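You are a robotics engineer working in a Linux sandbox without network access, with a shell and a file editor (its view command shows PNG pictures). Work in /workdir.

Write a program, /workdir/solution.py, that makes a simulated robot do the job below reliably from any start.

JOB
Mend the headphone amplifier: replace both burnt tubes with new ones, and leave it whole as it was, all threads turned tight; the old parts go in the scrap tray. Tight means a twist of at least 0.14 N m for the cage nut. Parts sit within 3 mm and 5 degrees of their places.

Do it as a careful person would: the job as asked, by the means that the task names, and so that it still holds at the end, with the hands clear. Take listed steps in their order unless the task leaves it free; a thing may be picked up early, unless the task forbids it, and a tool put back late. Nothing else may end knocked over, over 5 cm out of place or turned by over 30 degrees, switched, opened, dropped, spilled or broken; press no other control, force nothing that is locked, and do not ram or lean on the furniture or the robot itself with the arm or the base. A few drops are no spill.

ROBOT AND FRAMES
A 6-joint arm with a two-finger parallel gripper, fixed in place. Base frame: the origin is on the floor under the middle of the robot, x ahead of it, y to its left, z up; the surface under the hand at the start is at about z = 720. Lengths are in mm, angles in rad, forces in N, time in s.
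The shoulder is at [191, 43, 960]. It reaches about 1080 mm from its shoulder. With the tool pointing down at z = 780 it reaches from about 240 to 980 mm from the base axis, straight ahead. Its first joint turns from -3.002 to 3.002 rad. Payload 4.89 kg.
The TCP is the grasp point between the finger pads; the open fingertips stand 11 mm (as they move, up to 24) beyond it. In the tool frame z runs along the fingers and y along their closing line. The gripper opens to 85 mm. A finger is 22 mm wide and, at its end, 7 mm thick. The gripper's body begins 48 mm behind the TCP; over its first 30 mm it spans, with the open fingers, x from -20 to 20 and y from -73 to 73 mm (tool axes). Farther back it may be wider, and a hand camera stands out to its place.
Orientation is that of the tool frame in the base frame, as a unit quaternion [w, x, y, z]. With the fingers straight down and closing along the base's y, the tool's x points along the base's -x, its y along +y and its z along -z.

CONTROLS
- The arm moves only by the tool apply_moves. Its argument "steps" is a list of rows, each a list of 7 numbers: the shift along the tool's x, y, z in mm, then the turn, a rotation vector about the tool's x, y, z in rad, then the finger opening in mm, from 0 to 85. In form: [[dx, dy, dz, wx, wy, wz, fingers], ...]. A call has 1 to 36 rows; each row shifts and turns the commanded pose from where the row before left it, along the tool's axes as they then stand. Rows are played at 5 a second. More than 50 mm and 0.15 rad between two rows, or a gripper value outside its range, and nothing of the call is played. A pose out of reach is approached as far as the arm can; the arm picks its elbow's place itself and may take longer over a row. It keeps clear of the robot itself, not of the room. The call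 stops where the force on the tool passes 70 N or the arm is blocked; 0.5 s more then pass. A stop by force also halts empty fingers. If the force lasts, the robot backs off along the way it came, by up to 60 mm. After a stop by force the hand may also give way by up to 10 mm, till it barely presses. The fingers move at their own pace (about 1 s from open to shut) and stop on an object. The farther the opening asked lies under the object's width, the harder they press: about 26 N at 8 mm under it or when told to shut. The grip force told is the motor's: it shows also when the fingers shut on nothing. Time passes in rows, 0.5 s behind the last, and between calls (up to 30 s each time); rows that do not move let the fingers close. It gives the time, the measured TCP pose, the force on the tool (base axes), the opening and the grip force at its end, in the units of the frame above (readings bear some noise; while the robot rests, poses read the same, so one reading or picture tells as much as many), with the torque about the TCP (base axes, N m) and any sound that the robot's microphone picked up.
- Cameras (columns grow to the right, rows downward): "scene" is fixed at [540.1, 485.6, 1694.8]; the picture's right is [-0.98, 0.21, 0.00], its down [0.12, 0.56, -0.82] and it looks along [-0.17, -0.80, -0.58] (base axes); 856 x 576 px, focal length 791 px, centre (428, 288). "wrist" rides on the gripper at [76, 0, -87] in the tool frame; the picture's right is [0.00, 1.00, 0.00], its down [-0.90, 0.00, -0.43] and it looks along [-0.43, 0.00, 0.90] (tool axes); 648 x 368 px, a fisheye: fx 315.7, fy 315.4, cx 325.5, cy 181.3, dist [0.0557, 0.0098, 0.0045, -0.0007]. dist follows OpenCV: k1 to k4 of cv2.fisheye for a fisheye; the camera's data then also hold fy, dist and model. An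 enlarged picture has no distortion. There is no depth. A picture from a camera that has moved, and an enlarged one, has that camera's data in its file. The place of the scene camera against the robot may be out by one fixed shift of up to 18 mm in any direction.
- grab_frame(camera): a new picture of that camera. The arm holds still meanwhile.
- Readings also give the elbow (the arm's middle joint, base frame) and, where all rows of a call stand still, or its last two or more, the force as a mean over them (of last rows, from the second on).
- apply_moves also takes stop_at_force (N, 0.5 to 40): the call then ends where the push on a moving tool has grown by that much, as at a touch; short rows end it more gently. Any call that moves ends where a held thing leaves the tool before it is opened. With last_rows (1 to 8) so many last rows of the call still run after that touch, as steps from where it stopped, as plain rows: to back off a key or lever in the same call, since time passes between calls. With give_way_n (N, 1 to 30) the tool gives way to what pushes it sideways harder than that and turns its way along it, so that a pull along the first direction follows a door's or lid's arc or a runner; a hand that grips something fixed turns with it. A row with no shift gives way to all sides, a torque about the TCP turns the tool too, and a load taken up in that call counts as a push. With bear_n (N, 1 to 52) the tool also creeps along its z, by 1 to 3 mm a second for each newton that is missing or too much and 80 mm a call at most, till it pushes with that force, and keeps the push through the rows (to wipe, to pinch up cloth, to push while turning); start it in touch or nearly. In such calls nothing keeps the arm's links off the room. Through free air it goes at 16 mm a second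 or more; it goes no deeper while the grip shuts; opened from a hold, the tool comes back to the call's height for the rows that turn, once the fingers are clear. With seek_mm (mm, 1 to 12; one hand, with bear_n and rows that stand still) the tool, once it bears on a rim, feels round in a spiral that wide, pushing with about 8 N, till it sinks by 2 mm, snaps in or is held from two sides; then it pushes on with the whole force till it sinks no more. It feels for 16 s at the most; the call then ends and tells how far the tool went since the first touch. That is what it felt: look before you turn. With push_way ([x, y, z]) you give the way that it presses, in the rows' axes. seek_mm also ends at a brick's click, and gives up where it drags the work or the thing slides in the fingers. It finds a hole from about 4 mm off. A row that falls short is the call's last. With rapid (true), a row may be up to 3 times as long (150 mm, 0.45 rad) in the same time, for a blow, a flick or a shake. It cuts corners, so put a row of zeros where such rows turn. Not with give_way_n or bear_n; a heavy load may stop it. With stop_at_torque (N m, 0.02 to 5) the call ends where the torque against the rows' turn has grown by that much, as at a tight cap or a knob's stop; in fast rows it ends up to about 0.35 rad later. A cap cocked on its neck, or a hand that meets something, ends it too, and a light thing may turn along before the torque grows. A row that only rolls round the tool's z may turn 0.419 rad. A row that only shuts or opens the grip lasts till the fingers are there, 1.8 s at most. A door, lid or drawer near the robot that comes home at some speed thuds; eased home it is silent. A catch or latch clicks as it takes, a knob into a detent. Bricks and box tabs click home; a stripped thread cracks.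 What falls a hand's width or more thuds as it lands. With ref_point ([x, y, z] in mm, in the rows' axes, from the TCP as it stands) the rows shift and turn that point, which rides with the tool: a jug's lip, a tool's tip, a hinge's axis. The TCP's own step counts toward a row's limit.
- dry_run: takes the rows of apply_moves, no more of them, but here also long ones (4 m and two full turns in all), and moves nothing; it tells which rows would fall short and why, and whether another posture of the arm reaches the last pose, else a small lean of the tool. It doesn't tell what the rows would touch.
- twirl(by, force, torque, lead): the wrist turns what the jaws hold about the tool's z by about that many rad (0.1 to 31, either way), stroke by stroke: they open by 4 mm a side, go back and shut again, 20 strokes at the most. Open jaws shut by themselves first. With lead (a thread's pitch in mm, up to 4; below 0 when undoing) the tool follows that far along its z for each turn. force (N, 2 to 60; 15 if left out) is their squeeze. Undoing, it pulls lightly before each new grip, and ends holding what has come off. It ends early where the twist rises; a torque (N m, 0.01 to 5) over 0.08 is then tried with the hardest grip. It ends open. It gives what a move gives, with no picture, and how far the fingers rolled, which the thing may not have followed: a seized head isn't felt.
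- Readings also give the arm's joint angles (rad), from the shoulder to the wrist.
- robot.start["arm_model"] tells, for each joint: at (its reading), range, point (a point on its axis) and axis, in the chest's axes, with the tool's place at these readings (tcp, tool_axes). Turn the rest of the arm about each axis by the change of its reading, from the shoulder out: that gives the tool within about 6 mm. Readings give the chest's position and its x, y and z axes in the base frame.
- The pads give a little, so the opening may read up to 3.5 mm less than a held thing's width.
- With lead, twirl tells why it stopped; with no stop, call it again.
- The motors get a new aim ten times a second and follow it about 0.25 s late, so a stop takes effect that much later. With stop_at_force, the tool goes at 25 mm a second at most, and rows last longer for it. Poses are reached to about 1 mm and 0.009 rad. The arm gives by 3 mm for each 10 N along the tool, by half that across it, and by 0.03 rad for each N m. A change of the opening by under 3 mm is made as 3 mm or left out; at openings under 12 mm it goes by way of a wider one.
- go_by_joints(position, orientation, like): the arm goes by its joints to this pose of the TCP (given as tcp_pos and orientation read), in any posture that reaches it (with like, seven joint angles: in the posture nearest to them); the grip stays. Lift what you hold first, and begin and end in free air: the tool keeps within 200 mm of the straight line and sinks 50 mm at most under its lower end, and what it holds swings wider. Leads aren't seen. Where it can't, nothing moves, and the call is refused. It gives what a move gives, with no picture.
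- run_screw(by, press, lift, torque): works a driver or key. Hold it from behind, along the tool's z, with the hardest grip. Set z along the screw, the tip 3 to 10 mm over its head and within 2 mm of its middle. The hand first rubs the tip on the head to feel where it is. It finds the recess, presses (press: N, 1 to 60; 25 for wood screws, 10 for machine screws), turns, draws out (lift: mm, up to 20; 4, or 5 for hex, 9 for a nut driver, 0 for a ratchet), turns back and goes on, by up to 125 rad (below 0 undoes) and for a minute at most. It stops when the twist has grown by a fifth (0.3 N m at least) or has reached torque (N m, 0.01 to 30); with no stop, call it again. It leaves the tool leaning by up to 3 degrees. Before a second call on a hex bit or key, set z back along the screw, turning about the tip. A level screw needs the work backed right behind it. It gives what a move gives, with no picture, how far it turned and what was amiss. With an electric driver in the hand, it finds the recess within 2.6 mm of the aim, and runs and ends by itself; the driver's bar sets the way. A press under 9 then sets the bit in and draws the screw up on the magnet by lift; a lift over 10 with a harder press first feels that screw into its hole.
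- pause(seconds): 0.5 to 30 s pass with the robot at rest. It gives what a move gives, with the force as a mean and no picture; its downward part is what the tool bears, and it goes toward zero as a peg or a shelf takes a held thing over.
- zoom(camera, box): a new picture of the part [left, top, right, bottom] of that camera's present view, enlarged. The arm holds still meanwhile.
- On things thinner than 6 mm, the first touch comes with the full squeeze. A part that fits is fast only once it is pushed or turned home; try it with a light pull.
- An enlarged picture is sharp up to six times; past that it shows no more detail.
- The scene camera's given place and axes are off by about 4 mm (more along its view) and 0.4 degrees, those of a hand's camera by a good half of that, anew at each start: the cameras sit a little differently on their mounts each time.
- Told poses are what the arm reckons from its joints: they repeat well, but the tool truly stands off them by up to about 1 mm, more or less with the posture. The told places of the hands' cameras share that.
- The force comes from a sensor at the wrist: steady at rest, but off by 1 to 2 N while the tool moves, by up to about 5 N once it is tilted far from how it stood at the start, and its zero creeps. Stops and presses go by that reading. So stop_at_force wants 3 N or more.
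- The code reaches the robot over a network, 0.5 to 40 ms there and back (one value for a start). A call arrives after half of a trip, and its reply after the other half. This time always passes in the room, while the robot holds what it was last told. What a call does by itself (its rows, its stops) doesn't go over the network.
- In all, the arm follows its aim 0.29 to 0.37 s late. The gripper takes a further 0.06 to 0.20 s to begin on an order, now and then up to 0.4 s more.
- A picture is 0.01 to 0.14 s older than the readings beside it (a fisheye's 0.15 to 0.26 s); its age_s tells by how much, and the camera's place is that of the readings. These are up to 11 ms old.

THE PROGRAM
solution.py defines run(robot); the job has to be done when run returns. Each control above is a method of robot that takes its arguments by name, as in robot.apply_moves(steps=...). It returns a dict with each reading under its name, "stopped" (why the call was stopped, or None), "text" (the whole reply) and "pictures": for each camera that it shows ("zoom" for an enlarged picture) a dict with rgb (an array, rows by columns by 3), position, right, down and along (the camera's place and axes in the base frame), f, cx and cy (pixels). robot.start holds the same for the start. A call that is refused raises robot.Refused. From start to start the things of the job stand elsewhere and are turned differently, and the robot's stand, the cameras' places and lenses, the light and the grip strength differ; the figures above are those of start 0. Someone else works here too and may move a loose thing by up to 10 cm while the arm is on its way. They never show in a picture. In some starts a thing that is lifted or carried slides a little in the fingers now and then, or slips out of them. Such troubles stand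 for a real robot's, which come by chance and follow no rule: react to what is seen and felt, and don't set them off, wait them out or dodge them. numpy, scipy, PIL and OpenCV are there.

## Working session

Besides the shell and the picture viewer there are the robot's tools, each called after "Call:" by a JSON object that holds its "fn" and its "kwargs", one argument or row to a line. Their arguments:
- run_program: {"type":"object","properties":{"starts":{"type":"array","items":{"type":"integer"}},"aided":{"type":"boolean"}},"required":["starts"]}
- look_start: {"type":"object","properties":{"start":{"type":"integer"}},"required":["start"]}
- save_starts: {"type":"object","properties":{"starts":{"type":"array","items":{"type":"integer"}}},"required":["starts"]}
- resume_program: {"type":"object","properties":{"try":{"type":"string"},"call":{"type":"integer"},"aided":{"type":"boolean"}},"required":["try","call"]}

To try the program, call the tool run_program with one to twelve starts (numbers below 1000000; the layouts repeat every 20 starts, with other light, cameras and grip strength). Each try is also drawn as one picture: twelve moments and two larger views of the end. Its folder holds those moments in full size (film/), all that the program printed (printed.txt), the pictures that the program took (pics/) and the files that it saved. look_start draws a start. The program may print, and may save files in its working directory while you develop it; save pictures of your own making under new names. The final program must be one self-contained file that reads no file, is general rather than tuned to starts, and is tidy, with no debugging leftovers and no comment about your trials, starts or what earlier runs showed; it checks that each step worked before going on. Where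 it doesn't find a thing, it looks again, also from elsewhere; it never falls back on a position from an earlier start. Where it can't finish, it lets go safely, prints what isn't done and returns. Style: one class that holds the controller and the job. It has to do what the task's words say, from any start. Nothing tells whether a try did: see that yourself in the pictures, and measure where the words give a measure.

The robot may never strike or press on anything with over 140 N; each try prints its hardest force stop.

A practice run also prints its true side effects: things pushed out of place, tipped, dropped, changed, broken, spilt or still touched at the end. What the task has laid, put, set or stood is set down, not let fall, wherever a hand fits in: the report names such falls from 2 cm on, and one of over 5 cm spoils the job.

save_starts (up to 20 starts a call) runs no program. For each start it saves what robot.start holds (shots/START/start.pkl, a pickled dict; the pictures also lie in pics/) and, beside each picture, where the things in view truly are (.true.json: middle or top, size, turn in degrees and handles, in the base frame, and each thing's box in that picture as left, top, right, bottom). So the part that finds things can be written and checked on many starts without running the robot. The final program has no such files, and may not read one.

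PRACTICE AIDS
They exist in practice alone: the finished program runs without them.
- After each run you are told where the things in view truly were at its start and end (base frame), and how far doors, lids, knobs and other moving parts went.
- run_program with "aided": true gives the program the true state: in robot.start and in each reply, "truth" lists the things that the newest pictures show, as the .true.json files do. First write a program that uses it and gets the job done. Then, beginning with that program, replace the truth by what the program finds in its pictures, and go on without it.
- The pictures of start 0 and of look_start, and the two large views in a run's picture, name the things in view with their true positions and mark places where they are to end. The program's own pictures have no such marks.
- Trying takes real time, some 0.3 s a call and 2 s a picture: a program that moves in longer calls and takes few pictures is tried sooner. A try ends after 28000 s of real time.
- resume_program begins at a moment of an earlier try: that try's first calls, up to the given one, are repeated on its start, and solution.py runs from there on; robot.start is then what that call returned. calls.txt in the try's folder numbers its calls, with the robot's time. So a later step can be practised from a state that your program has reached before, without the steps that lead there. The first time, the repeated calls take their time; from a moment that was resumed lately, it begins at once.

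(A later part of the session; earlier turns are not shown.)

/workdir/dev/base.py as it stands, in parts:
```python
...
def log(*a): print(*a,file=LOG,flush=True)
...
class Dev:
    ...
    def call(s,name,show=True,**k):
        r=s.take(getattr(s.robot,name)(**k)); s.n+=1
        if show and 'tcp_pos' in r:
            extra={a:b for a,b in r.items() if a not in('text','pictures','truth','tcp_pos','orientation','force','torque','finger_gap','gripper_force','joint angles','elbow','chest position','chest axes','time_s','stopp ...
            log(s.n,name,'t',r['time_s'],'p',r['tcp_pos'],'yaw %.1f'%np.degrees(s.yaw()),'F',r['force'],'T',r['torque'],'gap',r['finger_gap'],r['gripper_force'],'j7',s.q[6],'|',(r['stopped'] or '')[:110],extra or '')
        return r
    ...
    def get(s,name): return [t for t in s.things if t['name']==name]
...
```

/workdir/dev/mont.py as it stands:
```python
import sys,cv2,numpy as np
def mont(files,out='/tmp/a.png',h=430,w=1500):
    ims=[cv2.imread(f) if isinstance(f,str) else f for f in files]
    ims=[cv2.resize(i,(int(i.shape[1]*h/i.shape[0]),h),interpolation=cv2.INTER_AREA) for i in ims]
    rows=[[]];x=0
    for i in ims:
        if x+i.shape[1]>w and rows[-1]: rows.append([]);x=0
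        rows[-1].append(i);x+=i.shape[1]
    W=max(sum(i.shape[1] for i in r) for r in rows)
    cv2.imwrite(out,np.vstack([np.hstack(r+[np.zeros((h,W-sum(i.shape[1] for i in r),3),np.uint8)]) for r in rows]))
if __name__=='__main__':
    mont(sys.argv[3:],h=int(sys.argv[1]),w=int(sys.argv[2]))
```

```bash
cd /workdir
cat > dev/vis.py <<'EOF'
"""Mends the headphone amplifier: takes it apart, swaps both tubes and builds it up again.

Things are found with the hand camera by fitting their known shapes to colours and edges.
Poses are 4x4 matrices in the base frame, in mm and rad; a thing's origin is the middle of its foot.
"""
import itertools
from types import SimpleNamespace

import cv2
import numpy as np
from scipy.spatial.transform import Rotation

TABLE = 720.0
UP = np.array([0.0, 0.0, 1.0])


# ---------------------------------------------------------------- poses

def pose(shift=(0, 0, 0), turn=(0, 0, 0)):
    matrix = np.eye(4)
    matrix[:3, :3] = Rotation.from_rotvec(turn).as_matrix()
    matrix[:3, 3] = shift
    return matrix


def level(x, y, z, yaw=0.0):
    return pose((x, y, z), (0, 0, yaw))


def raised(matrix, height):
    return pose(height * UP) @ matrix


def inverse(matrix):
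    return np.linalg.inv(matrix)


def apply(matrix, points):
    return np.asarray(points, float) @ matrix[:3, :3].T + matrix[:3, 3]


def turn_of(matrix):
    return Rotation.from_matrix(matrix[:3, :3]).as_rotvec()


def yaw_of(matrix):
    return np.arctan2(-matrix[0, 1], matrix[1, 1])


def tilt_of(matrix):
    return np.arccos(np.clip(matrix[2, 2], -1, 1))


def wrap(angle):
    return (angle + np.pi) % (2 * np.pi) - np.pi


def unit(vectors):
    return vectors / (np.linalg.norm(vectors, axis=-1, keepdims=True) + 1e-9)


# ---------------------------------------------------------------- shapes

def line(start, end, step=3.0):
    """Edge samples, one to a row: the point and its tangent."""
    start, end = np.array(start, float), np.array(end, float)
    count = max(2, int(np.linalg.norm(end - start) / step))
    points = start + (np.arange(count)[:, None] + 0.5) / count * (end - start)
    return np.c_[points, np.tile(unit(end - start), (count, 1))]


def ring(radius, z, x=0.0, y=0.0, count=40):
    angle = np.arange(count) * 2 * np.pi / count
    cos, sin, zero = np.cos(angle), np.sin(angle), np.zeros(count)
    return np.c_[x + radius * cos, y + radius * sin, z + zero, -sin, cos, zero]


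def frame(half_x, half_y, z, x=0.0, y=0.0, corner=0.5, step=3.0):
    a, b = half_x - corner, half_y - corner
    return np.vstack([line((x - a, y + s * half_y, z), (x + a, y + s * half_y, z), step) for s in (-1, 1)]
                     + [line((x + s * half_x, y - b, z), (x + s * half_x, y + b, z), step) for s in (-1, 1)])


def box(half_x, half_y, low, high, x=0.0, y=0.0):
    return x, y, half_x, half_y, low, high, False


def rod(radius, low, high, x=0.0, y=0.0):
    return x, y, radius, radius, low, high, True


def shape(edges=(), solids=(), rods=(), domes=(), spots=()):
    """Fixed edges, solids that hide and obstruct, rods and domes seen by their outline, and coloured spots."""
    return SimpleNamespace(edges=np.vstack(edges) if len(edges) else np.zeros((0, 6)), solids=list(solids),
                           rods=list(rods), domes=list(domes), spots=list(spots))


def joined(*pieces):
    """One shape out of (shape, shift) pairs."""
    def moved(solids, x, y, z):
        return [(s[0] + x, s[1] + y, s[2], s[3], s[4] + z, s[5] + z, s[6]) for s in solids]
    return shape([piece.edges + [*at, 0, 0, 0] for piece, at in pieces],
                 [s for piece, at in pieces for s in moved(piece.solids, *at)],
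                 [s for piece, at in pieces for s in moved(piece.rods, *at)],
                 spots=[(x + at[0], y + at[1], z + at[2], c) for piece, at in pieces for x, y, z, c in piece.spots])


def outline(form, eye):
    """The edge samples of a shape as seen from a point given in its own frame."""
    found = [form.edges]
    for x, y, radius, _, low, high, _ in form.rods:
        distance = np.hypot(eye[0] - x, eye[1] - y)
        if distance > 1.2 * radius:
            for side in (-1, 1):
                angle = np.arctan2(eye[1] - y, eye[0] - x) + side * np.arccos(radius / distance)
                u, v = x + radius * np.cos(angle), y + radius * np.sin(angle)
                found.append(line((u, v, low), (u, v, high), max(0.8, (high - low) / 14)))
    for radius, z, low, high in form.domes:
        sight = eye - z * UP
        distance = np.linalg.norm(sight)
        across = unit(np.cross(sight, [0.01, 1, 0.01]))
        axes = np.array([across, np.cross(sight / distance, across), sight / distance])
        rim = ring(radius * np.sqrt(1 - (radius / distance) ** 2), radius ** 2 / distance, count=56)
        rim = np.c_[rim[:, :3] @ axes + z * UP, rim[:, 3:] @ axes]
        found.append(rim[(rim[:, 2] >= low) & (rim[:, 2] <= high)])
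    return np.vstack(found)


def hidden(eye, points, bodies, margin=0.0):
    """Which points lie behind or in the bodies, (solids, pose, growth) each, seen from the eye."""
    result = np.zeros(len(points), bool)
    for solids, place, growth in bodies:
        back = inverse(place)
        start = apply(back, eye)
        rays = apply(back, points) - start + 1e-9
        grow = growth + margin
        for x, y, half_x, half_y, low, high, is_round in solids:
            one = (np.array([x - half_x, y - half_y, low]) - grow - start) / rays
            two = (np.array([x + half_x, y + half_y, high]) + grow - start) / rays
            enter, leave = np.minimum(one, two).max(1), np.maximum(one, two).min(1)
            if is_round:
                offset = start[:2] - (x, y)
                a, b = (rays[:, :2] ** 2).sum(1), rays[:, :2] @ offset
                root = np.sqrt(np.maximum(b * b - a * (offset @ offset - (half_x + grow) ** 2), 0))
                enter, leave = np.maximum(enter, (-b - root) / a), np.minimum(leave, (-b + root) / a)
            result |= (enter < leave) & (enter < 1) & (leave > 0)
    return result


def finger_reach(gap):
    """How far the fingertips stand beyond the TCP."""
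    return np.sqrt(57.06 ** 2 - (gap / 2 - 5) ** 2) - 32.3


def hand_solids(gap):
    """Fingers, links and palm in the tool frame."""
    tip, inner = finger_reach(gap), gap / 2
    solids = [box(20, 45, -80, -48)]
    for side in (-1, 1):
        solids += [box(11, 3.8, tip - 38, tip, y=side * (inner + 3.8)),
                   box(8, 4, tip - 38, tip - 6, y=side * (inner + 11)),
                   box(14, 14, tip - 55, tip - 30, y=side * (inner + 17)),
                   box(20, 16 + inner / 4, -62, tip - 44, y=side * (28 + inner * 0.45))]
    return solids


# ---------------------------------------------------------------- pictures

def project(view, points, camera=None):
    camera = view.camera if camera is None else camera
    local = (points - camera[:3, 3]) @ camera[:3, :3]
    if view.dist is None:
        flat = local[..., :2] / np.maximum(local[..., 2:], 1e-3)
    else:
        radius = np.linalg.norm(local[..., :2], axis=-1, keepdims=True) + 1e-9
        angle = np.minimum(np.arctan2(radius, local[..., 2:]), 1.5)
        flat = local[..., :2] / radius * angle * np.polyval([*view.dist[::-1], 1], angle ** 2)
    return flat * view.focal + view.centre


def in_picture(view, pixels, border=3):
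    return ((pixels >= border) & (pixels < np.array(view.rgb.shape[1::-1]) - border - 1)).all(-1)


def sample(image, pixels):
    pixels = pixels.astype(np.float32)
    return cv2.remap(image, pixels[..., 0], pixels[..., 1], cv2.INTER_LINEAR)


def make_view(picture, correction, bodies):
    """A picture with its camera's pose and model, its colour gradients and the bodies that hide things in it."""
    told = np.eye(4)
    axes = np.array([picture["right"], picture["down"], picture["along"]], float).T
    told[:3, :3], told[:3, 3] = Rotation.from_matrix(axes).as_matrix(), picture["position"]
    rgb = np.asarray(picture["rgb"], np.float32)
    soft = cv2.GaussianBlur(np.log(rgb + 25), (0, 0), 1.0)
    return SimpleNamespace(rgb=rgb, told=told, camera=told @ correction, bodies=bodies, dist=picture.get("dist"),
                           focal=np.array([picture["f"], picture.get("fy", picture["f"])]),
                           centre=np.array([picture["cx"], picture["cy"]]) - 0.5,
                           gx=cv2.Sobel(soft, -1, 1, 0, scale=1 / 8), gy=cv2.Sobel(soft, -1, 0, 1, scale=1 / 8))


def visible_edges(view, form, place):
    """The shape's edge samples that a view shows: points in its frame, pixels, normals and pixels per mm."""
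    eye = view.camera[:3, 3]
    edges = outline(form, apply(inverse(place), eye))
    points = apply(place, edges[:, :3])
    pixels = project(view, points)
    along = project(view, points + 0.1 * edges[:, 3:] @ place[:3, :3].T) - pixels
    scale = view.focal[0] / np.linalg.norm(points - eye, axis=1)
    keep = in_picture(view, pixels) & (np.linalg.norm(along, axis=1) > 0.025 * scale)
    keep &= ~hidden(eye, points, [(form.solids, place, -0.35)] + view.bodies)
    return edges[keep, :3], pixels[keep], unit(along[keep])[:, ::-1] * [1, -1], scale[keep]


def edge_offsets(view, pixels, normals, reach):
    """For each sample the distance in pixels to the likeliest edge within reach along its normal, and its weight."""
    span = int(np.ceil(reach.max())) + 1
    steps = np.arange(-span, span + 1.0)
    probes = pixels[:, None] + steps[:, None] * normals[:, None]
    gx, gy = sample(view.gx, probes), sample(view.gy, probes)
    nx, ny = normals[:, None, :1], normals[:, None, 1:]
    across = np.sqrt(((gx * nx + gy * ny) ** 2).mean(-1))
    along = np.sqrt(((gx * ny - gy * nx) ** 2).mean(-1))
    left, middle, right = across[:, :-2], across[:, 1:-1], across[:, 2:]
    strength = np.maximum(middle - 1.5 * along[:, 1:-1], 0) * ((middle >= left) & (middle > right))
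    away = steps[1:-1] / reach[:, None]
    best = (np.sqrt(strength) * np.maximum(1.2 - away ** 2, 0)).argmax(1)
    pick = np.arange(len(best)), best
    curve = np.minimum(left[pick] - 2 * middle[pick] + right[pick], -1e-9)
    offset = steps[1:-1][best] + np.clip(0.5 * (left[pick] - right[pick]) / curve, -0.5, 0.5)
    return offset, np.clip(strength[pick] / 0.012 - 0.4, 0, 1) * (np.abs(offset) < 1.2 * reach)


def scan_edges(view, form, place, moves, step):
    """Of the given moves of the shape (rows of shift and turn in its frame), the one that lines it up best."""
    points, pixels, normals, scale = visible_edges(view, form, place)
    if len(points) < 10:
        return place
    thin = slice(None, None, 1 + len(points) // 300)
    points, normals = points[thin], normals[thin]
    blur = max(1.0, 0.55 * step * np.median(scale))
    gx, gy = view.gx, view.gy
    power = (gx * gx + gy * gy).mean(-1) + 0.015 ** 2
    field = cv2.GaussianBlur(np.dstack([(gx * gx - gy * gy).mean(-1) / power, 2 * (gx * gy).mean(-1) / power]),
                             (0, 0), blur)
    wanted = np.c_[normals[:, 0] ** 2 - normals[:, 1] ** 2, 2 * normals[:, 0] * normals[:, 1]]
    scores = []
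    for chunk in np.array_split(moves, 1 + len(moves) // 2000):
        turns = Rotation.from_rotvec(chunk[:, 3:]).as_matrix()
        moved = points @ turns.transpose(0, 2, 1) + chunk[:, None, :3]
        scores.append((sample(field, project(view, apply(place, moved))) * wanted).sum((1, 2)))
    best = moves[np.concatenate(scores).argmax()]
    return place @ pose(best[:3], best[3:])


def grid(step, *spans, lever=100.0):
    """All moves within the spans (x, y, z and the turns about them), about a step apart at the lever's end."""
    axes = []
    for index, span in enumerate((list(spans) + [0] * 6)[:6]):
        count = int(np.ceil(span / (step if index < 3 else step / lever)))
        axes.append(np.linspace(-span, span, 2 * count + 1))
    return np.array(list(itertools.product(*axes)))


def fit_edges(views, form, place, slack, camera_slack=None, reaches=(1.6, 1.2, 0.8, 0.6, 0.45, 0.45)):
    """Refine a pose on edges, held by a prior of the given widths.

    Gives the pose, the share of its edges that were found, and the change of the camera's mount if that was free.
    """
    widths = np.maximum(np.r_[slack, camera_slack if camera_slack is not None else []], 1e-6)
    nudges = np.array([0.05] * 3 + [0.0005] * 3 + [0.05] * 3 + [0.0005] * 3)[:len(widths)]
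    state, share = np.zeros(len(widths)), 0.0

    def unpack(values):
        return place @ pose(values[:3], values[3:6]), pose(values[6:9], values[9:]) if len(values) > 6 else np.eye(4)

    for reach in reaches:
        now, mount = unpack(state)
        nudged = [unpack(state + nudge) for nudge in np.diag(nudges)]
        slopes, offsets, weights, limits = [], [], [], []
        for view in views:
            shifted = SimpleNamespace(**{**vars(view), "camera": view.camera @ mount})
            points, pixels, normals, scale = visible_edges(shifted, form, now)
            if len(points) < 10:
                continue
            limit = np.maximum(reach * scale, 1.2 + reach)
            offset, weight = edge_offsets(view, pixels, normals, limit)
            moved = [project(view, apply(p, points), view.camera @ m) - pixels for p, m in nudged]
            slopes.append((np.array(moved) * normals).sum(-1).T / nudges)
            offsets.append(offset), weights.append(weight), limits.append(limit)
        if not slopes:
            return place, 0.0, np.eye(4)
        slope, offset, weight, limit = (np.concatenate(a) for a in (slopes, offsets, weights, limits))
        change = np.zeros(len(widths))
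        for _ in range(5):
            miss = np.abs(offset - slope @ change) / limit
            trust = weight * np.maximum(1 - miss ** 2, 0) ** 2 / (1 + (3 * miss) ** 2) / (0.7 * limit) ** 2
            change = np.linalg.solve((slope.T * trust) @ slope + np.diag(widths ** -2.0),
                                     (slope.T * trust) @ offset - state / widths ** 2)
        state += change
        share = float(np.mean(weight * (miss < 0.65)))
    now, mount = unpack(state)
    return now, share, mount
EOF
cat > dev/tools.py <<'EOF'
import pickle,cv2,numpy as np,sys
sys.path.insert(0,'/workdir/dev')
from mont import mont
np.set_printoptions(precision=2,suppress=True,linewidth=170)
def load(V,run,tag,corr=np.eye(4)):
    d=pickle.load(open(f'/workdir/runs/{run}/x_{tag}.pkl','rb')); d['rgb']=cv2.imread(f'/workdir/runs/{run}/x_{tag}.png')[:,:,::-1]
    T=np.eye(4); T[:3,:3]=d['R']; T[:3,3]=d['p']
    v=V.make_view(d,corr,[(V.hand_solids(d['gap']),T,1.0)]); v.tool=T; v.gap=d['gap']; v.truth=d['truth']; return v
def draw(V,v,items,k=1):
    im=cv2.resize(np.ascontiguousarray(v.rgb[:,:,::-1]).astype(np.uint8),None,fx=k,fy=k,interpolation=cv2.INTER_CUBIC)
    for form,place in items:
        p,px,n,sc=V.visible_edges(v,form,place)
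        if len(p)==0: continue
        off,w=V.edge_offsets(v,px,n,np.maximum(.45*sc,1.65))
        for q,o,ww,s in zip(px,off,w,sc):
            cv2.circle(im,tuple(np.round(((q+.5)*k-.5)*8).astype(int)),10,(0,255,0) if ww>.5 and abs(o)<.65*max(.45*s,1.65) else (0,0,255),-1,cv2.LINE_AA,3)
    return im
def ortho(V,v,place,z,x0,x1,y0,y1,k=5,gridstep=10,gain=1):
    xs,ys=np.meshgrid(np.arange(x0,x1,1/k),np.arange(y1,y0,-1/k))
    im=V.sample(v.rgb,V.project(v,V.apply(place,np.dstack([xs,ys,0*xs+z]))))[:,:,::-1]
    im=np.ascontiguousarray(np.clip(im*gain,0,255).astype(np.uint8))
    for x in range(int(np.ceil(x0/gridstep))*gridstep,x1,gridstep):
        for y in range(int(np.ceil(y0/gridstep))*gridstep,y1,gridstep):
            cv2.circle(im,(int((x-x0)*k),int((y1-y)*k)),3 if x%50==0 and y%50==0 else 1,(0,255,255) if x or y else (0,0,255),-1)
    return im
def tpose(V,v,name,i=0):
    t=[t for t in v.truth if t['name']==name and 'centre' in t][i]
    return V.level(t['centre'][0],t['centre'][1],t['foot_top_z'][0],np.radians(t['yaw']))
EOF
cat > /tmp/t1.py <<'EOF'
import sys; sys.path.insert(0,'/workdir/dev')
from tools import *; import vis as V
from vis import *
form=shape([frame(114,34,110)]+[ring(r,125,x) for x in(-99,99) for r in (10.6,3.2)],[rod(10.6,110,125,x) for x in(-99,99)]+[box(22,7,110,132)])
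for s in (0,2,3,4,7,11):
    vs=[load(V,f'006_start{s}',t) for t in('c1','c2','c3','n1','n2')]
    P=tpose(V,vs[0],'tube cage')
    P1=scan_edges(vs[0],form,P,grid(1.5,8,8,0,0,0,.03),1.5)
    P2,q,M=fit_edges(vs,form,P1,[5,5,.3,.002,.002,.03],[3,3,3,.005,.005,.005],reaches=(6,5,4,3,2,1.5,1,.8,.6,.45,.45))
    print(s,(inverse(P)@P2)[:3,3],np.degrees(turn_of(inverse(P)@P2)),q,M[:3,3],np.degrees(turn_of(M)), (inverse(vs[0].tool)@vs[0].camera@M)[:3,3])
    for v in vs: v.camera=v.camera@M
    if s==7:
        a=ortho(V,vs[0],P2,110,-120,120,-40,40,k=6,gain=2); b=ortho(V,vs[0],P2,132,-120,120,-20,20,k=6,gain=1.5)
        c=ortho(V,vs[0],P2,0,-140,140,-50,130,k=5.143)[:260]
        cv2.imwrite('/tmp/a.png',np.vstack([a,b]))
EOF
python3 /tmp/t1.py
```

```text
0 [ 0.06  0.44 -0.02] [-0.02 -0.09 -0.07] 0.5750182480006424 [-1.84  0.86 -1.25] [-0.01  0.34 -0.03] [ 74.75  -1.8  -87.77]
2 [ 0.23  0.68 -0.03] [-0.04 -0.02  0.05] 0.5766854488222994 [-2.09 -0.18 -1.71] [ 0.27 -0.14 -0.19] [ 75.6   -2.57 -87.67]
3 [ 0.52  0.14 -0.02] [-0.01  0.05  0.5 ] 0.5513805586503823 [-0.57 -1.17 -2.14] [0.12 0.14 0.14] [ 77.11  -1.72 -87.89]
4 [-1.13  0.46  0.02] [-0.03  0.03  0.58] 0.7180321561791614 [-0.87  1.57  2.58] [ 0.23 -0.16 -0.22] [ 72.51  -0.4  -84.69]
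7 [1.07 0.57 0.01] [-0.09 -0.11  0.25] 0.6713155159544498 [1.99 0.03 1.35] [-0.29 -0.29  0.08] [ 73.77   1.95 -85.04]
11 [-1.36 -1.13  0.  ] [0.01 0.02 0.18] 0.5486973362313833 [2.43 0.04 1.47] [ 0.23 -0.57 -0.01] [ 75.82   2.99 -85.05]
```

View /tmp/a.png

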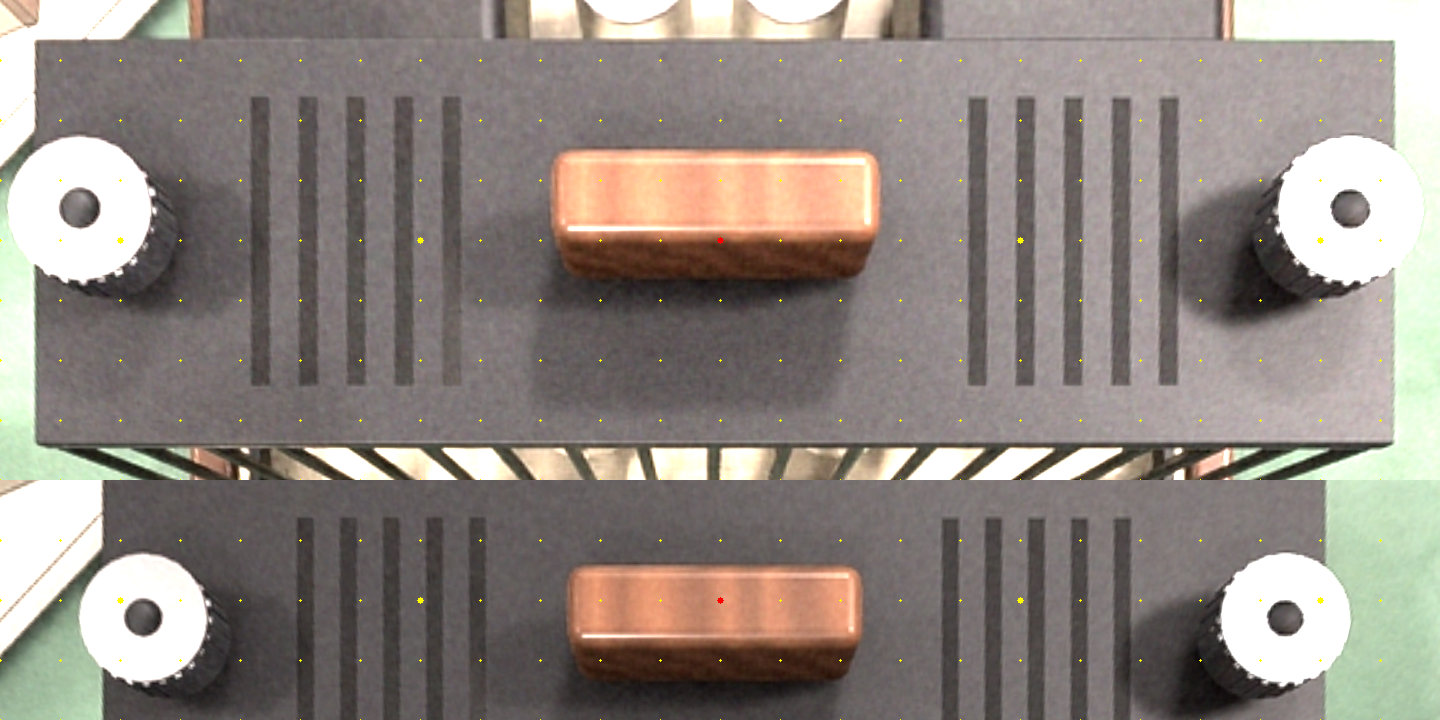

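```bash
cd /workdir; ls; ls dev runs; cat dev/vis.py
```

```text
dev
pics
runs
shots
solution.py
start0
dev:
base.py
d2.py
e1.py
e2.py
e3.py
e4.py
e5.py
e6.py
mont.py
tools.py
vis.py

runs:
002_start19
003_start19
004_start19
005_start19
006_start0
006_start11
006_start2
006_start3
006_start4
006_start7
007_start19
007_start39
007_start59
007_start79
008_start1
008_start10
008_start12
008_start13
008_start14
008_start15
008_start5
008_start6
008_start8
008_start9
"""Mends the headphone amplifier: takes it apart, swaps both tubes and builds it up again.

Things are found with the hand camera by fitting their known shapes to colours and edges.
Poses are 4x4 matrices in the base frame, in mm and rad; a thing's origin is the middle of its foot.
"""
import itertools
from types import SimpleNamespace

import cv2
import numpy as np
from scipy.spatial.transform import Rotation

TABLE = 720.0
UP = np.array([0.0, 0.0, 1.0])


# ---------------------------------------------------------------- poses

def pose(shift=(0, 0, 0), turn=(0, 0, 0)):
    matrix = np.eye(4)
    matrix[:3, :3] = Rotation.from_rotvec(turn).as_matrix()
    matrix[:3, 3] = shift
    return matrix


def level(x, y, z, yaw=0.0):
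    return pose((x, y, z), (0, 0, yaw))


def raised(matrix, height):
    return pose(height * UP) @ matrix


def inverse(matrix):
    return np.linalg.inv(matrix)


def apply(matrix, points):
    return np.asarray(points, float) @ matrix[:3, :3].T + matrix[:3, 3]


def turn_of(matrix):
    return Rotation.from_matrix(matrix[:3, :3]).as_rotvec()


def yaw_of(matrix):
    return np.arctan2(-matrix[0, 1], matrix[1, 1])


def tilt_of(matrix):
    return np.arccos(np.clip(matrix[2, 2], -1, 1))


def wrap(angle):
    return (angle + np.pi) % (2 * np.pi) - np.pi


def unit(vectors):
    return vectors / (np.linalg.norm(vectors, axis=-1, keepdims=True) + 1e-9)


# ---------------------------------------------------------------- shapes

def line(start, end, step=3.0):
    """Edge samples, one to a row: the point and its tangent."""
    start, end = np.array(start, float), np.array(end, float)
    count = max(2, int(np.linalg.norm(end - start) / step))
    points = start + (np.arange(count)[:, None] + 0.5) / count * (end - start)
    return np.c_[points, np.tile(unit(end - start), (count, 1))]


def ring(radius, z, x=0.0, y=0.0, count=40):
    angle = np.arange(count) * 2 * np.pi / count
    cos, sin, zero = np.cos(angle), np.sin(angle), np.zeros(count)
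    return np.c_[x + radius * cos, y + radius * sin, z + zero, -sin, cos, zero]


def frame(half_x, half_y, z, x=0.0, y=0.0, corner=0.5, step=3.0):
    a, b = half_x - corner, half_y - corner
    return np.vstack([line((x - a, y + s * half_y, z), (x + a, y + s * half_y, z), step) for s in (-1, 1)]
                     + [line((x + s * half_x, y - b, z), (x + s * half_x, y + b, z), step) for s in (-1, 1)])


def box(half_x, half_y, low, high, x=0.0, y=0.0):
    return x, y, half_x, half_y, low, high, False


def rod(radius, low, high, x=0.0, y=0.0):
    return x, y, radius, radius, low, high, True


def shape(edges=(), solids=(), rods=(), domes=(), spots=()):
    """Fixed edges, solids that hide and obstruct, rods and domes seen by their outline, and coloured spots."""
    return SimpleNamespace(edges=np.vstack(edges) if len(edges) else np.zeros((0, 6)), solids=list(solids),
                           rods=list(rods), domes=list(domes), spots=list(spots))


def joined(*pieces):
    """One shape out of (shape, shift) pairs."""
    def moved(solids, x, y, z):
        return [(s[0] + x, s[1] + y, s[2], s[3], s[4] + z, s[5] + z, s[6]) for s in solids]
    return shape([piece.edges + [*at, 0, 0, 0] for piece, at in pieces],
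                 [s for piece, at in pieces for s in moved(piece.solids, *at)],
                 [s for piece, at in pieces for s in moved(piece.rods, *at)],
                 spots=[(x + at[0], y + at[1], z + at[2], c) for piece, at in pieces for x, y, z, c in piece.spots])


def outline(form, eye):
    """The edge samples of a shape as seen from a point given in its own frame."""
    found = [form.edges]
    for x, y, radius, _, low, high, _ in form.rods:
        distance = np.hypot(eye[0] - x, eye[1] - y)
        if distance > 1.2 * radius:
            for side in (-1, 1):
                angle = np.arctan2(eye[1] - y, eye[0] - x) + side * np.arccos(radius / distance)
                u, v = x + radius * np.cos(angle), y + radius * np.sin(angle)
                found.append(line((u, v, low), (u, v, high), max(0.8, (high - low) / 14)))
    for radius, z, low, high in form.domes:
        sight = eye - z * UP
        distance = np.linalg.norm(sight)
        across = unit(np.cross(sight, [0.01, 1, 0.01]))
        axes = np.array([across, np.cross(sight / distance, across), sight / distance])
        rim = ring(radius * np.sqrt(1 - (radius / distance) ** 2), radius ** 2 / distance, count=56)
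        rim = np.c_[rim[:, :3] @ axes + z * UP, rim[:, 3:] @ axes]
        found.append(rim[(rim[:, 2] >= low) & (rim[:, 2] <= high)])
    return np.vstack(found)


def hidden(eye, points, bodies, margin=0.0):
    """Which points lie behind or in the bodies, (solids, pose, growth) each, seen from the eye."""
    result = np.zeros(len(points), bool)
    for solids, place, growth in bodies:
        back = inverse(place)
        start = apply(back, eye)
        rays = apply(back, points) - start + 1e-9
        grow = growth + margin
        for x, y, half_x, half_y, low, high, is_round in solids:
            one = (np.array([x - half_x, y - half_y, low]) - grow - start) / rays
            two = (np.array([x + half_x, y + half_y, high]) + grow - start) / rays
            enter, leave = np.minimum(one, two).max(1), np.maximum(one, two).min(1)
            if is_round:
                offset = start[:2] - (x, y)
                a, b = (rays[:, :2] ** 2).sum(1), rays[:, :2] @ offset
                root = np.sqrt(np.maximum(b * b - a * (offset @ offset - (half_x + grow) ** 2), 0))
                enter, leave = np.maximum(enter, (-b - root) / a), np.minimum(leave, (-b + root) / a)
            result |= (enter < leave) & (enter < 1) & (leave > 0)
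    return result


def finger_reach(gap):
    """How far the fingertips stand beyond the TCP."""
    return np.sqrt(57.06 ** 2 - (gap / 2 - 5) ** 2) - 32.3


def hand_solids(gap):
    """Fingers, links and palm in the tool frame."""
    tip, inner = finger_reach(gap), gap / 2
    solids = [box(20, 45, -80, -48)]
    for side in (-1, 1):
        solids += [box(11, 3.8, tip - 38, tip, y=side * (inner + 3.8)),
                   box(8, 4, tip - 38, tip - 6, y=side * (inner + 11)),
                   box(14, 14, tip - 55, tip - 30, y=side * (inner + 17)),
                   box(20, 16 + inner / 4, -62, tip - 44, y=side * (28 + inner * 0.45))]
    return solids


# ---------------------------------------------------------------- pictures

def project(view, points, camera=None):
    camera = view.camera if camera is None else camera
    local = (points - camera[:3, 3]) @ camera[:3, :3]
    if view.dist is None:
        flat = local[..., :2] / np.maximum(local[..., 2:], 1e-3)
    else:
        radius = np.linalg.norm(local[..., :2], axis=-1, keepdims=True) + 1e-9
        angle = np.minimum(np.arctan2(radius, local[..., 2:]), 1.5)
        flat = local[..., :2] / radius * angle * np.polyval([*view.dist[::-1], 1], angle ** 2)
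    return flat * view.focal + view.centre


def in_picture(view, pixels, border=3):
    return ((pixels >= border) & (pixels < np.array(view.rgb.shape[1::-1]) - border - 1)).all(-1)


def sample(image, pixels):
    pixels = pixels.astype(np.float32)
    return cv2.remap(image, pixels[..., 0], pixels[..., 1], cv2.INTER_LINEAR)


def make_view(picture, correction, bodies):
    """A picture with its camera's pose and model, its colour gradients and the bodies that hide things in it."""
    told = np.eye(4)
    axes = np.array([picture["right"], picture["down"], picture["along"]], float).T
    told[:3, :3], told[:3, 3] = Rotation.from_matrix(axes).as_matrix(), picture["position"]
    rgb = np.asarray(picture["rgb"], np.float32)
    soft = cv2.GaussianBlur(np.log(rgb + 25), (0, 0), 1.0)
    return SimpleNamespace(rgb=rgb, told=told, camera=told @ correction, bodies=bodies, dist=picture.get("dist"),
                           focal=np.array([picture["f"], picture.get("fy", picture["f"])]),
                           centre=np.array([picture["cx"], picture["cy"]]) - 0.5,
                           gx=cv2.Sobel(soft, -1, 1, 0, scale=1 / 8), gy=cv2.Sobel(soft, -1, 0, 1, scale=1 / 8))


def visible_edges(view, form, place):
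    """The shape's edge samples that a view shows: points in its frame, pixels, normals and pixels per mm."""
    eye = view.camera[:3, 3]
    edges = outline(form, apply(inverse(place), eye))
    points = apply(place, edges[:, :3])
    pixels = project(view, points)
    along = project(view, points + 0.1 * edges[:, 3:] @ place[:3, :3].T) - pixels
    scale = view.focal[0] / np.linalg.norm(points - eye, axis=1)
    keep = in_picture(view, pixels) & (np.linalg.norm(along, axis=1) > 0.025 * scale)
    keep &= ~hidden(eye, points, [(form.solids, place, -0.35)] + view.bodies)
    return edges[keep, :3], pixels[keep], unit(along[keep])[:, ::-1] * [1, -1], scale[keep]


def edge_offsets(view, pixels, normals, reach):
    """For each sample the distance in pixels to the likeliest edge within reach along its normal, and its weight."""
    span = int(np.ceil(reach.max())) + 1
    steps = np.arange(-span, span + 1.0)
    probes = pixels[:, None] + steps[:, None] * normals[:, None]
    gx, gy = sample(view.gx, probes), sample(view.gy, probes)
    nx, ny = normals[:, None, :1], normals[:, None, 1:]
    across = np.sqrt(((gx * nx + gy * ny) ** 2).mean(-1))
    along = np.sqrt(((gx * ny - gy * nx) ** 2).mean(-1))
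    left, middle, right = across[:, :-2], across[:, 1:-1], across[:, 2:]
    strength = np.maximum(middle - 1.5 * along[:, 1:-1], 0) * ((middle >= left) & (middle > right))
    away = steps[1:-1] / reach[:, None]
    best = (np.sqrt(strength) * np.maximum(1.2 - away ** 2, 0)).argmax(1)
    pick = np.arange(len(best)), best
    curve = np.minimum(left[pick] - 2 * middle[pick] + right[pick], -1e-9)
    offset = steps[1:-1][best] + np.clip(0.5 * (left[pick] - right[pick]) / curve, -0.5, 0.5)
    return offset, np.clip(strength[pick] / 0.012 - 0.4, 0, 1) * (np.abs(offset) < 1.2 * reach)


def scan_edges(view, form, place, moves, step):
    """Of the given moves of the shape (rows of shift and turn in its frame), the one that lines it up best."""
    points, pixels, normals, scale = visible_edges(view, form, place)
    if len(points) < 10:
        return place
    thin = slice(None, None, 1 + len(points) // 300)
    points, normals = points[thin], normals[thin]
    blur = max(1.0, 0.55 * step * np.median(scale))
    gx, gy = view.gx, view.gy
    power = (gx * gx + gy * gy).mean(-1) + 0.015 ** 2
    field = cv2.GaussianBlur(np.dstack([(gx * gx - gy * gy).mean(-1) / power, 2 * (gx * gy).mean(-1) / power]),
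                             (0, 0), blur)
    wanted = np.c_[normals[:, 0] ** 2 - normals[:, 1] ** 2, 2 * normals[:, 0] * normals[:, 1]]
    scores = []
    for chunk in np.array_split(moves, 1 + len(moves) // 2000):
        turns = Rotation.from_rotvec(chunk[:, 3:]).as_matrix()
        moved = points @ turns.transpose(0, 2, 1) + chunk[:, None, :3]
        scores.append((sample(field, project(view, apply(place, moved))) * wanted).sum((1, 2)))
    best = moves[np.concatenate(scores).argmax()]
    return place @ pose(best[:3], best[3:])


def grid(step, *spans, lever=100.0):
    """All moves within the spans (x, y, z and the turns about them), about a step apart at the lever's end."""
    axes = []
    for index, span in enumerate((list(spans) + [0] * 6)[:6]):
        count = int(np.ceil(span / (step if index < 3 else step / lever)))
        axes.append(np.linspace(-span, span, 2 * count + 1))
    return np.array(list(itertools.product(*axes)))


def fit_edges(views, form, place, slack, camera_slack=None, reaches=(1.6, 1.2, 0.8, 0.6, 0.45, 0.45)):
    """Refine a pose on edges, held by a prior of the given widths.

    Gives the pose, the share of its edges that were found, and the change of the camera's mount if that was free.
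    """
    widths = np.maximum(np.r_[slack, camera_slack if camera_slack is not None else []], 1e-6)
    nudges = np.array([0.05] * 3 + [0.0005] * 3 + [0.05] * 3 + [0.0005] * 3)[:len(widths)]
    state, share = np.zeros(len(widths)), 0.0

    def unpack(values):
        return place @ pose(values[:3], values[3:6]), pose(values[6:9], values[9:]) if len(values) > 6 else np.eye(4)

    for reach in reaches:
        now, mount = unpack(state)
        nudged = [unpack(state + nudge) for nudge in np.diag(nudges)]
        slopes, offsets, weights, limits = [], [], [], []
        for view in views:
            shifted = SimpleNamespace(**{**vars(view), "camera": view.camera @ mount})
            points, pixels, normals, scale = visible_edges(shifted, form, now)
            if len(points) < 10:
                continue
            limit = np.maximum(reach * scale, 1.2 + reach)
            offset, weight = edge_offsets(view, pixels, normals, limit)
            moved = [project(view, apply(p, points), view.camera @ m) - pixels for p, m in nudged]
            slopes.append((np.array(moved) * normals).sum(-1).T / nudges)
            offsets.append(offset), weights.append(weight), limits.append(limit)
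        if not slopes:
            return place, 0.0, np.eye(4)
        slope, offset, weight, limit = (np.concatenate(a) for a in (slopes, offsets, weights, limits))
        change = np.zeros(len(widths))
        for _ in range(5):
            miss = np.abs(offset - slope @ change) / limit
            trust = weight * np.maximum(1 - miss ** 2, 0) ** 2 / (1 + (3 * miss) ** 2) / (0.7 * limit) ** 2
            change = np.linalg.solve((slope.T * trust) @ slope + np.diag(widths ** -2.0),
                                     (slope.T * trust) @ offset - state / widths ** 2)
        state += change
        share = float(np.mean(weight * (miss < 0.65)))
    now, mount = unpack(state)
    return now, share, mount
```

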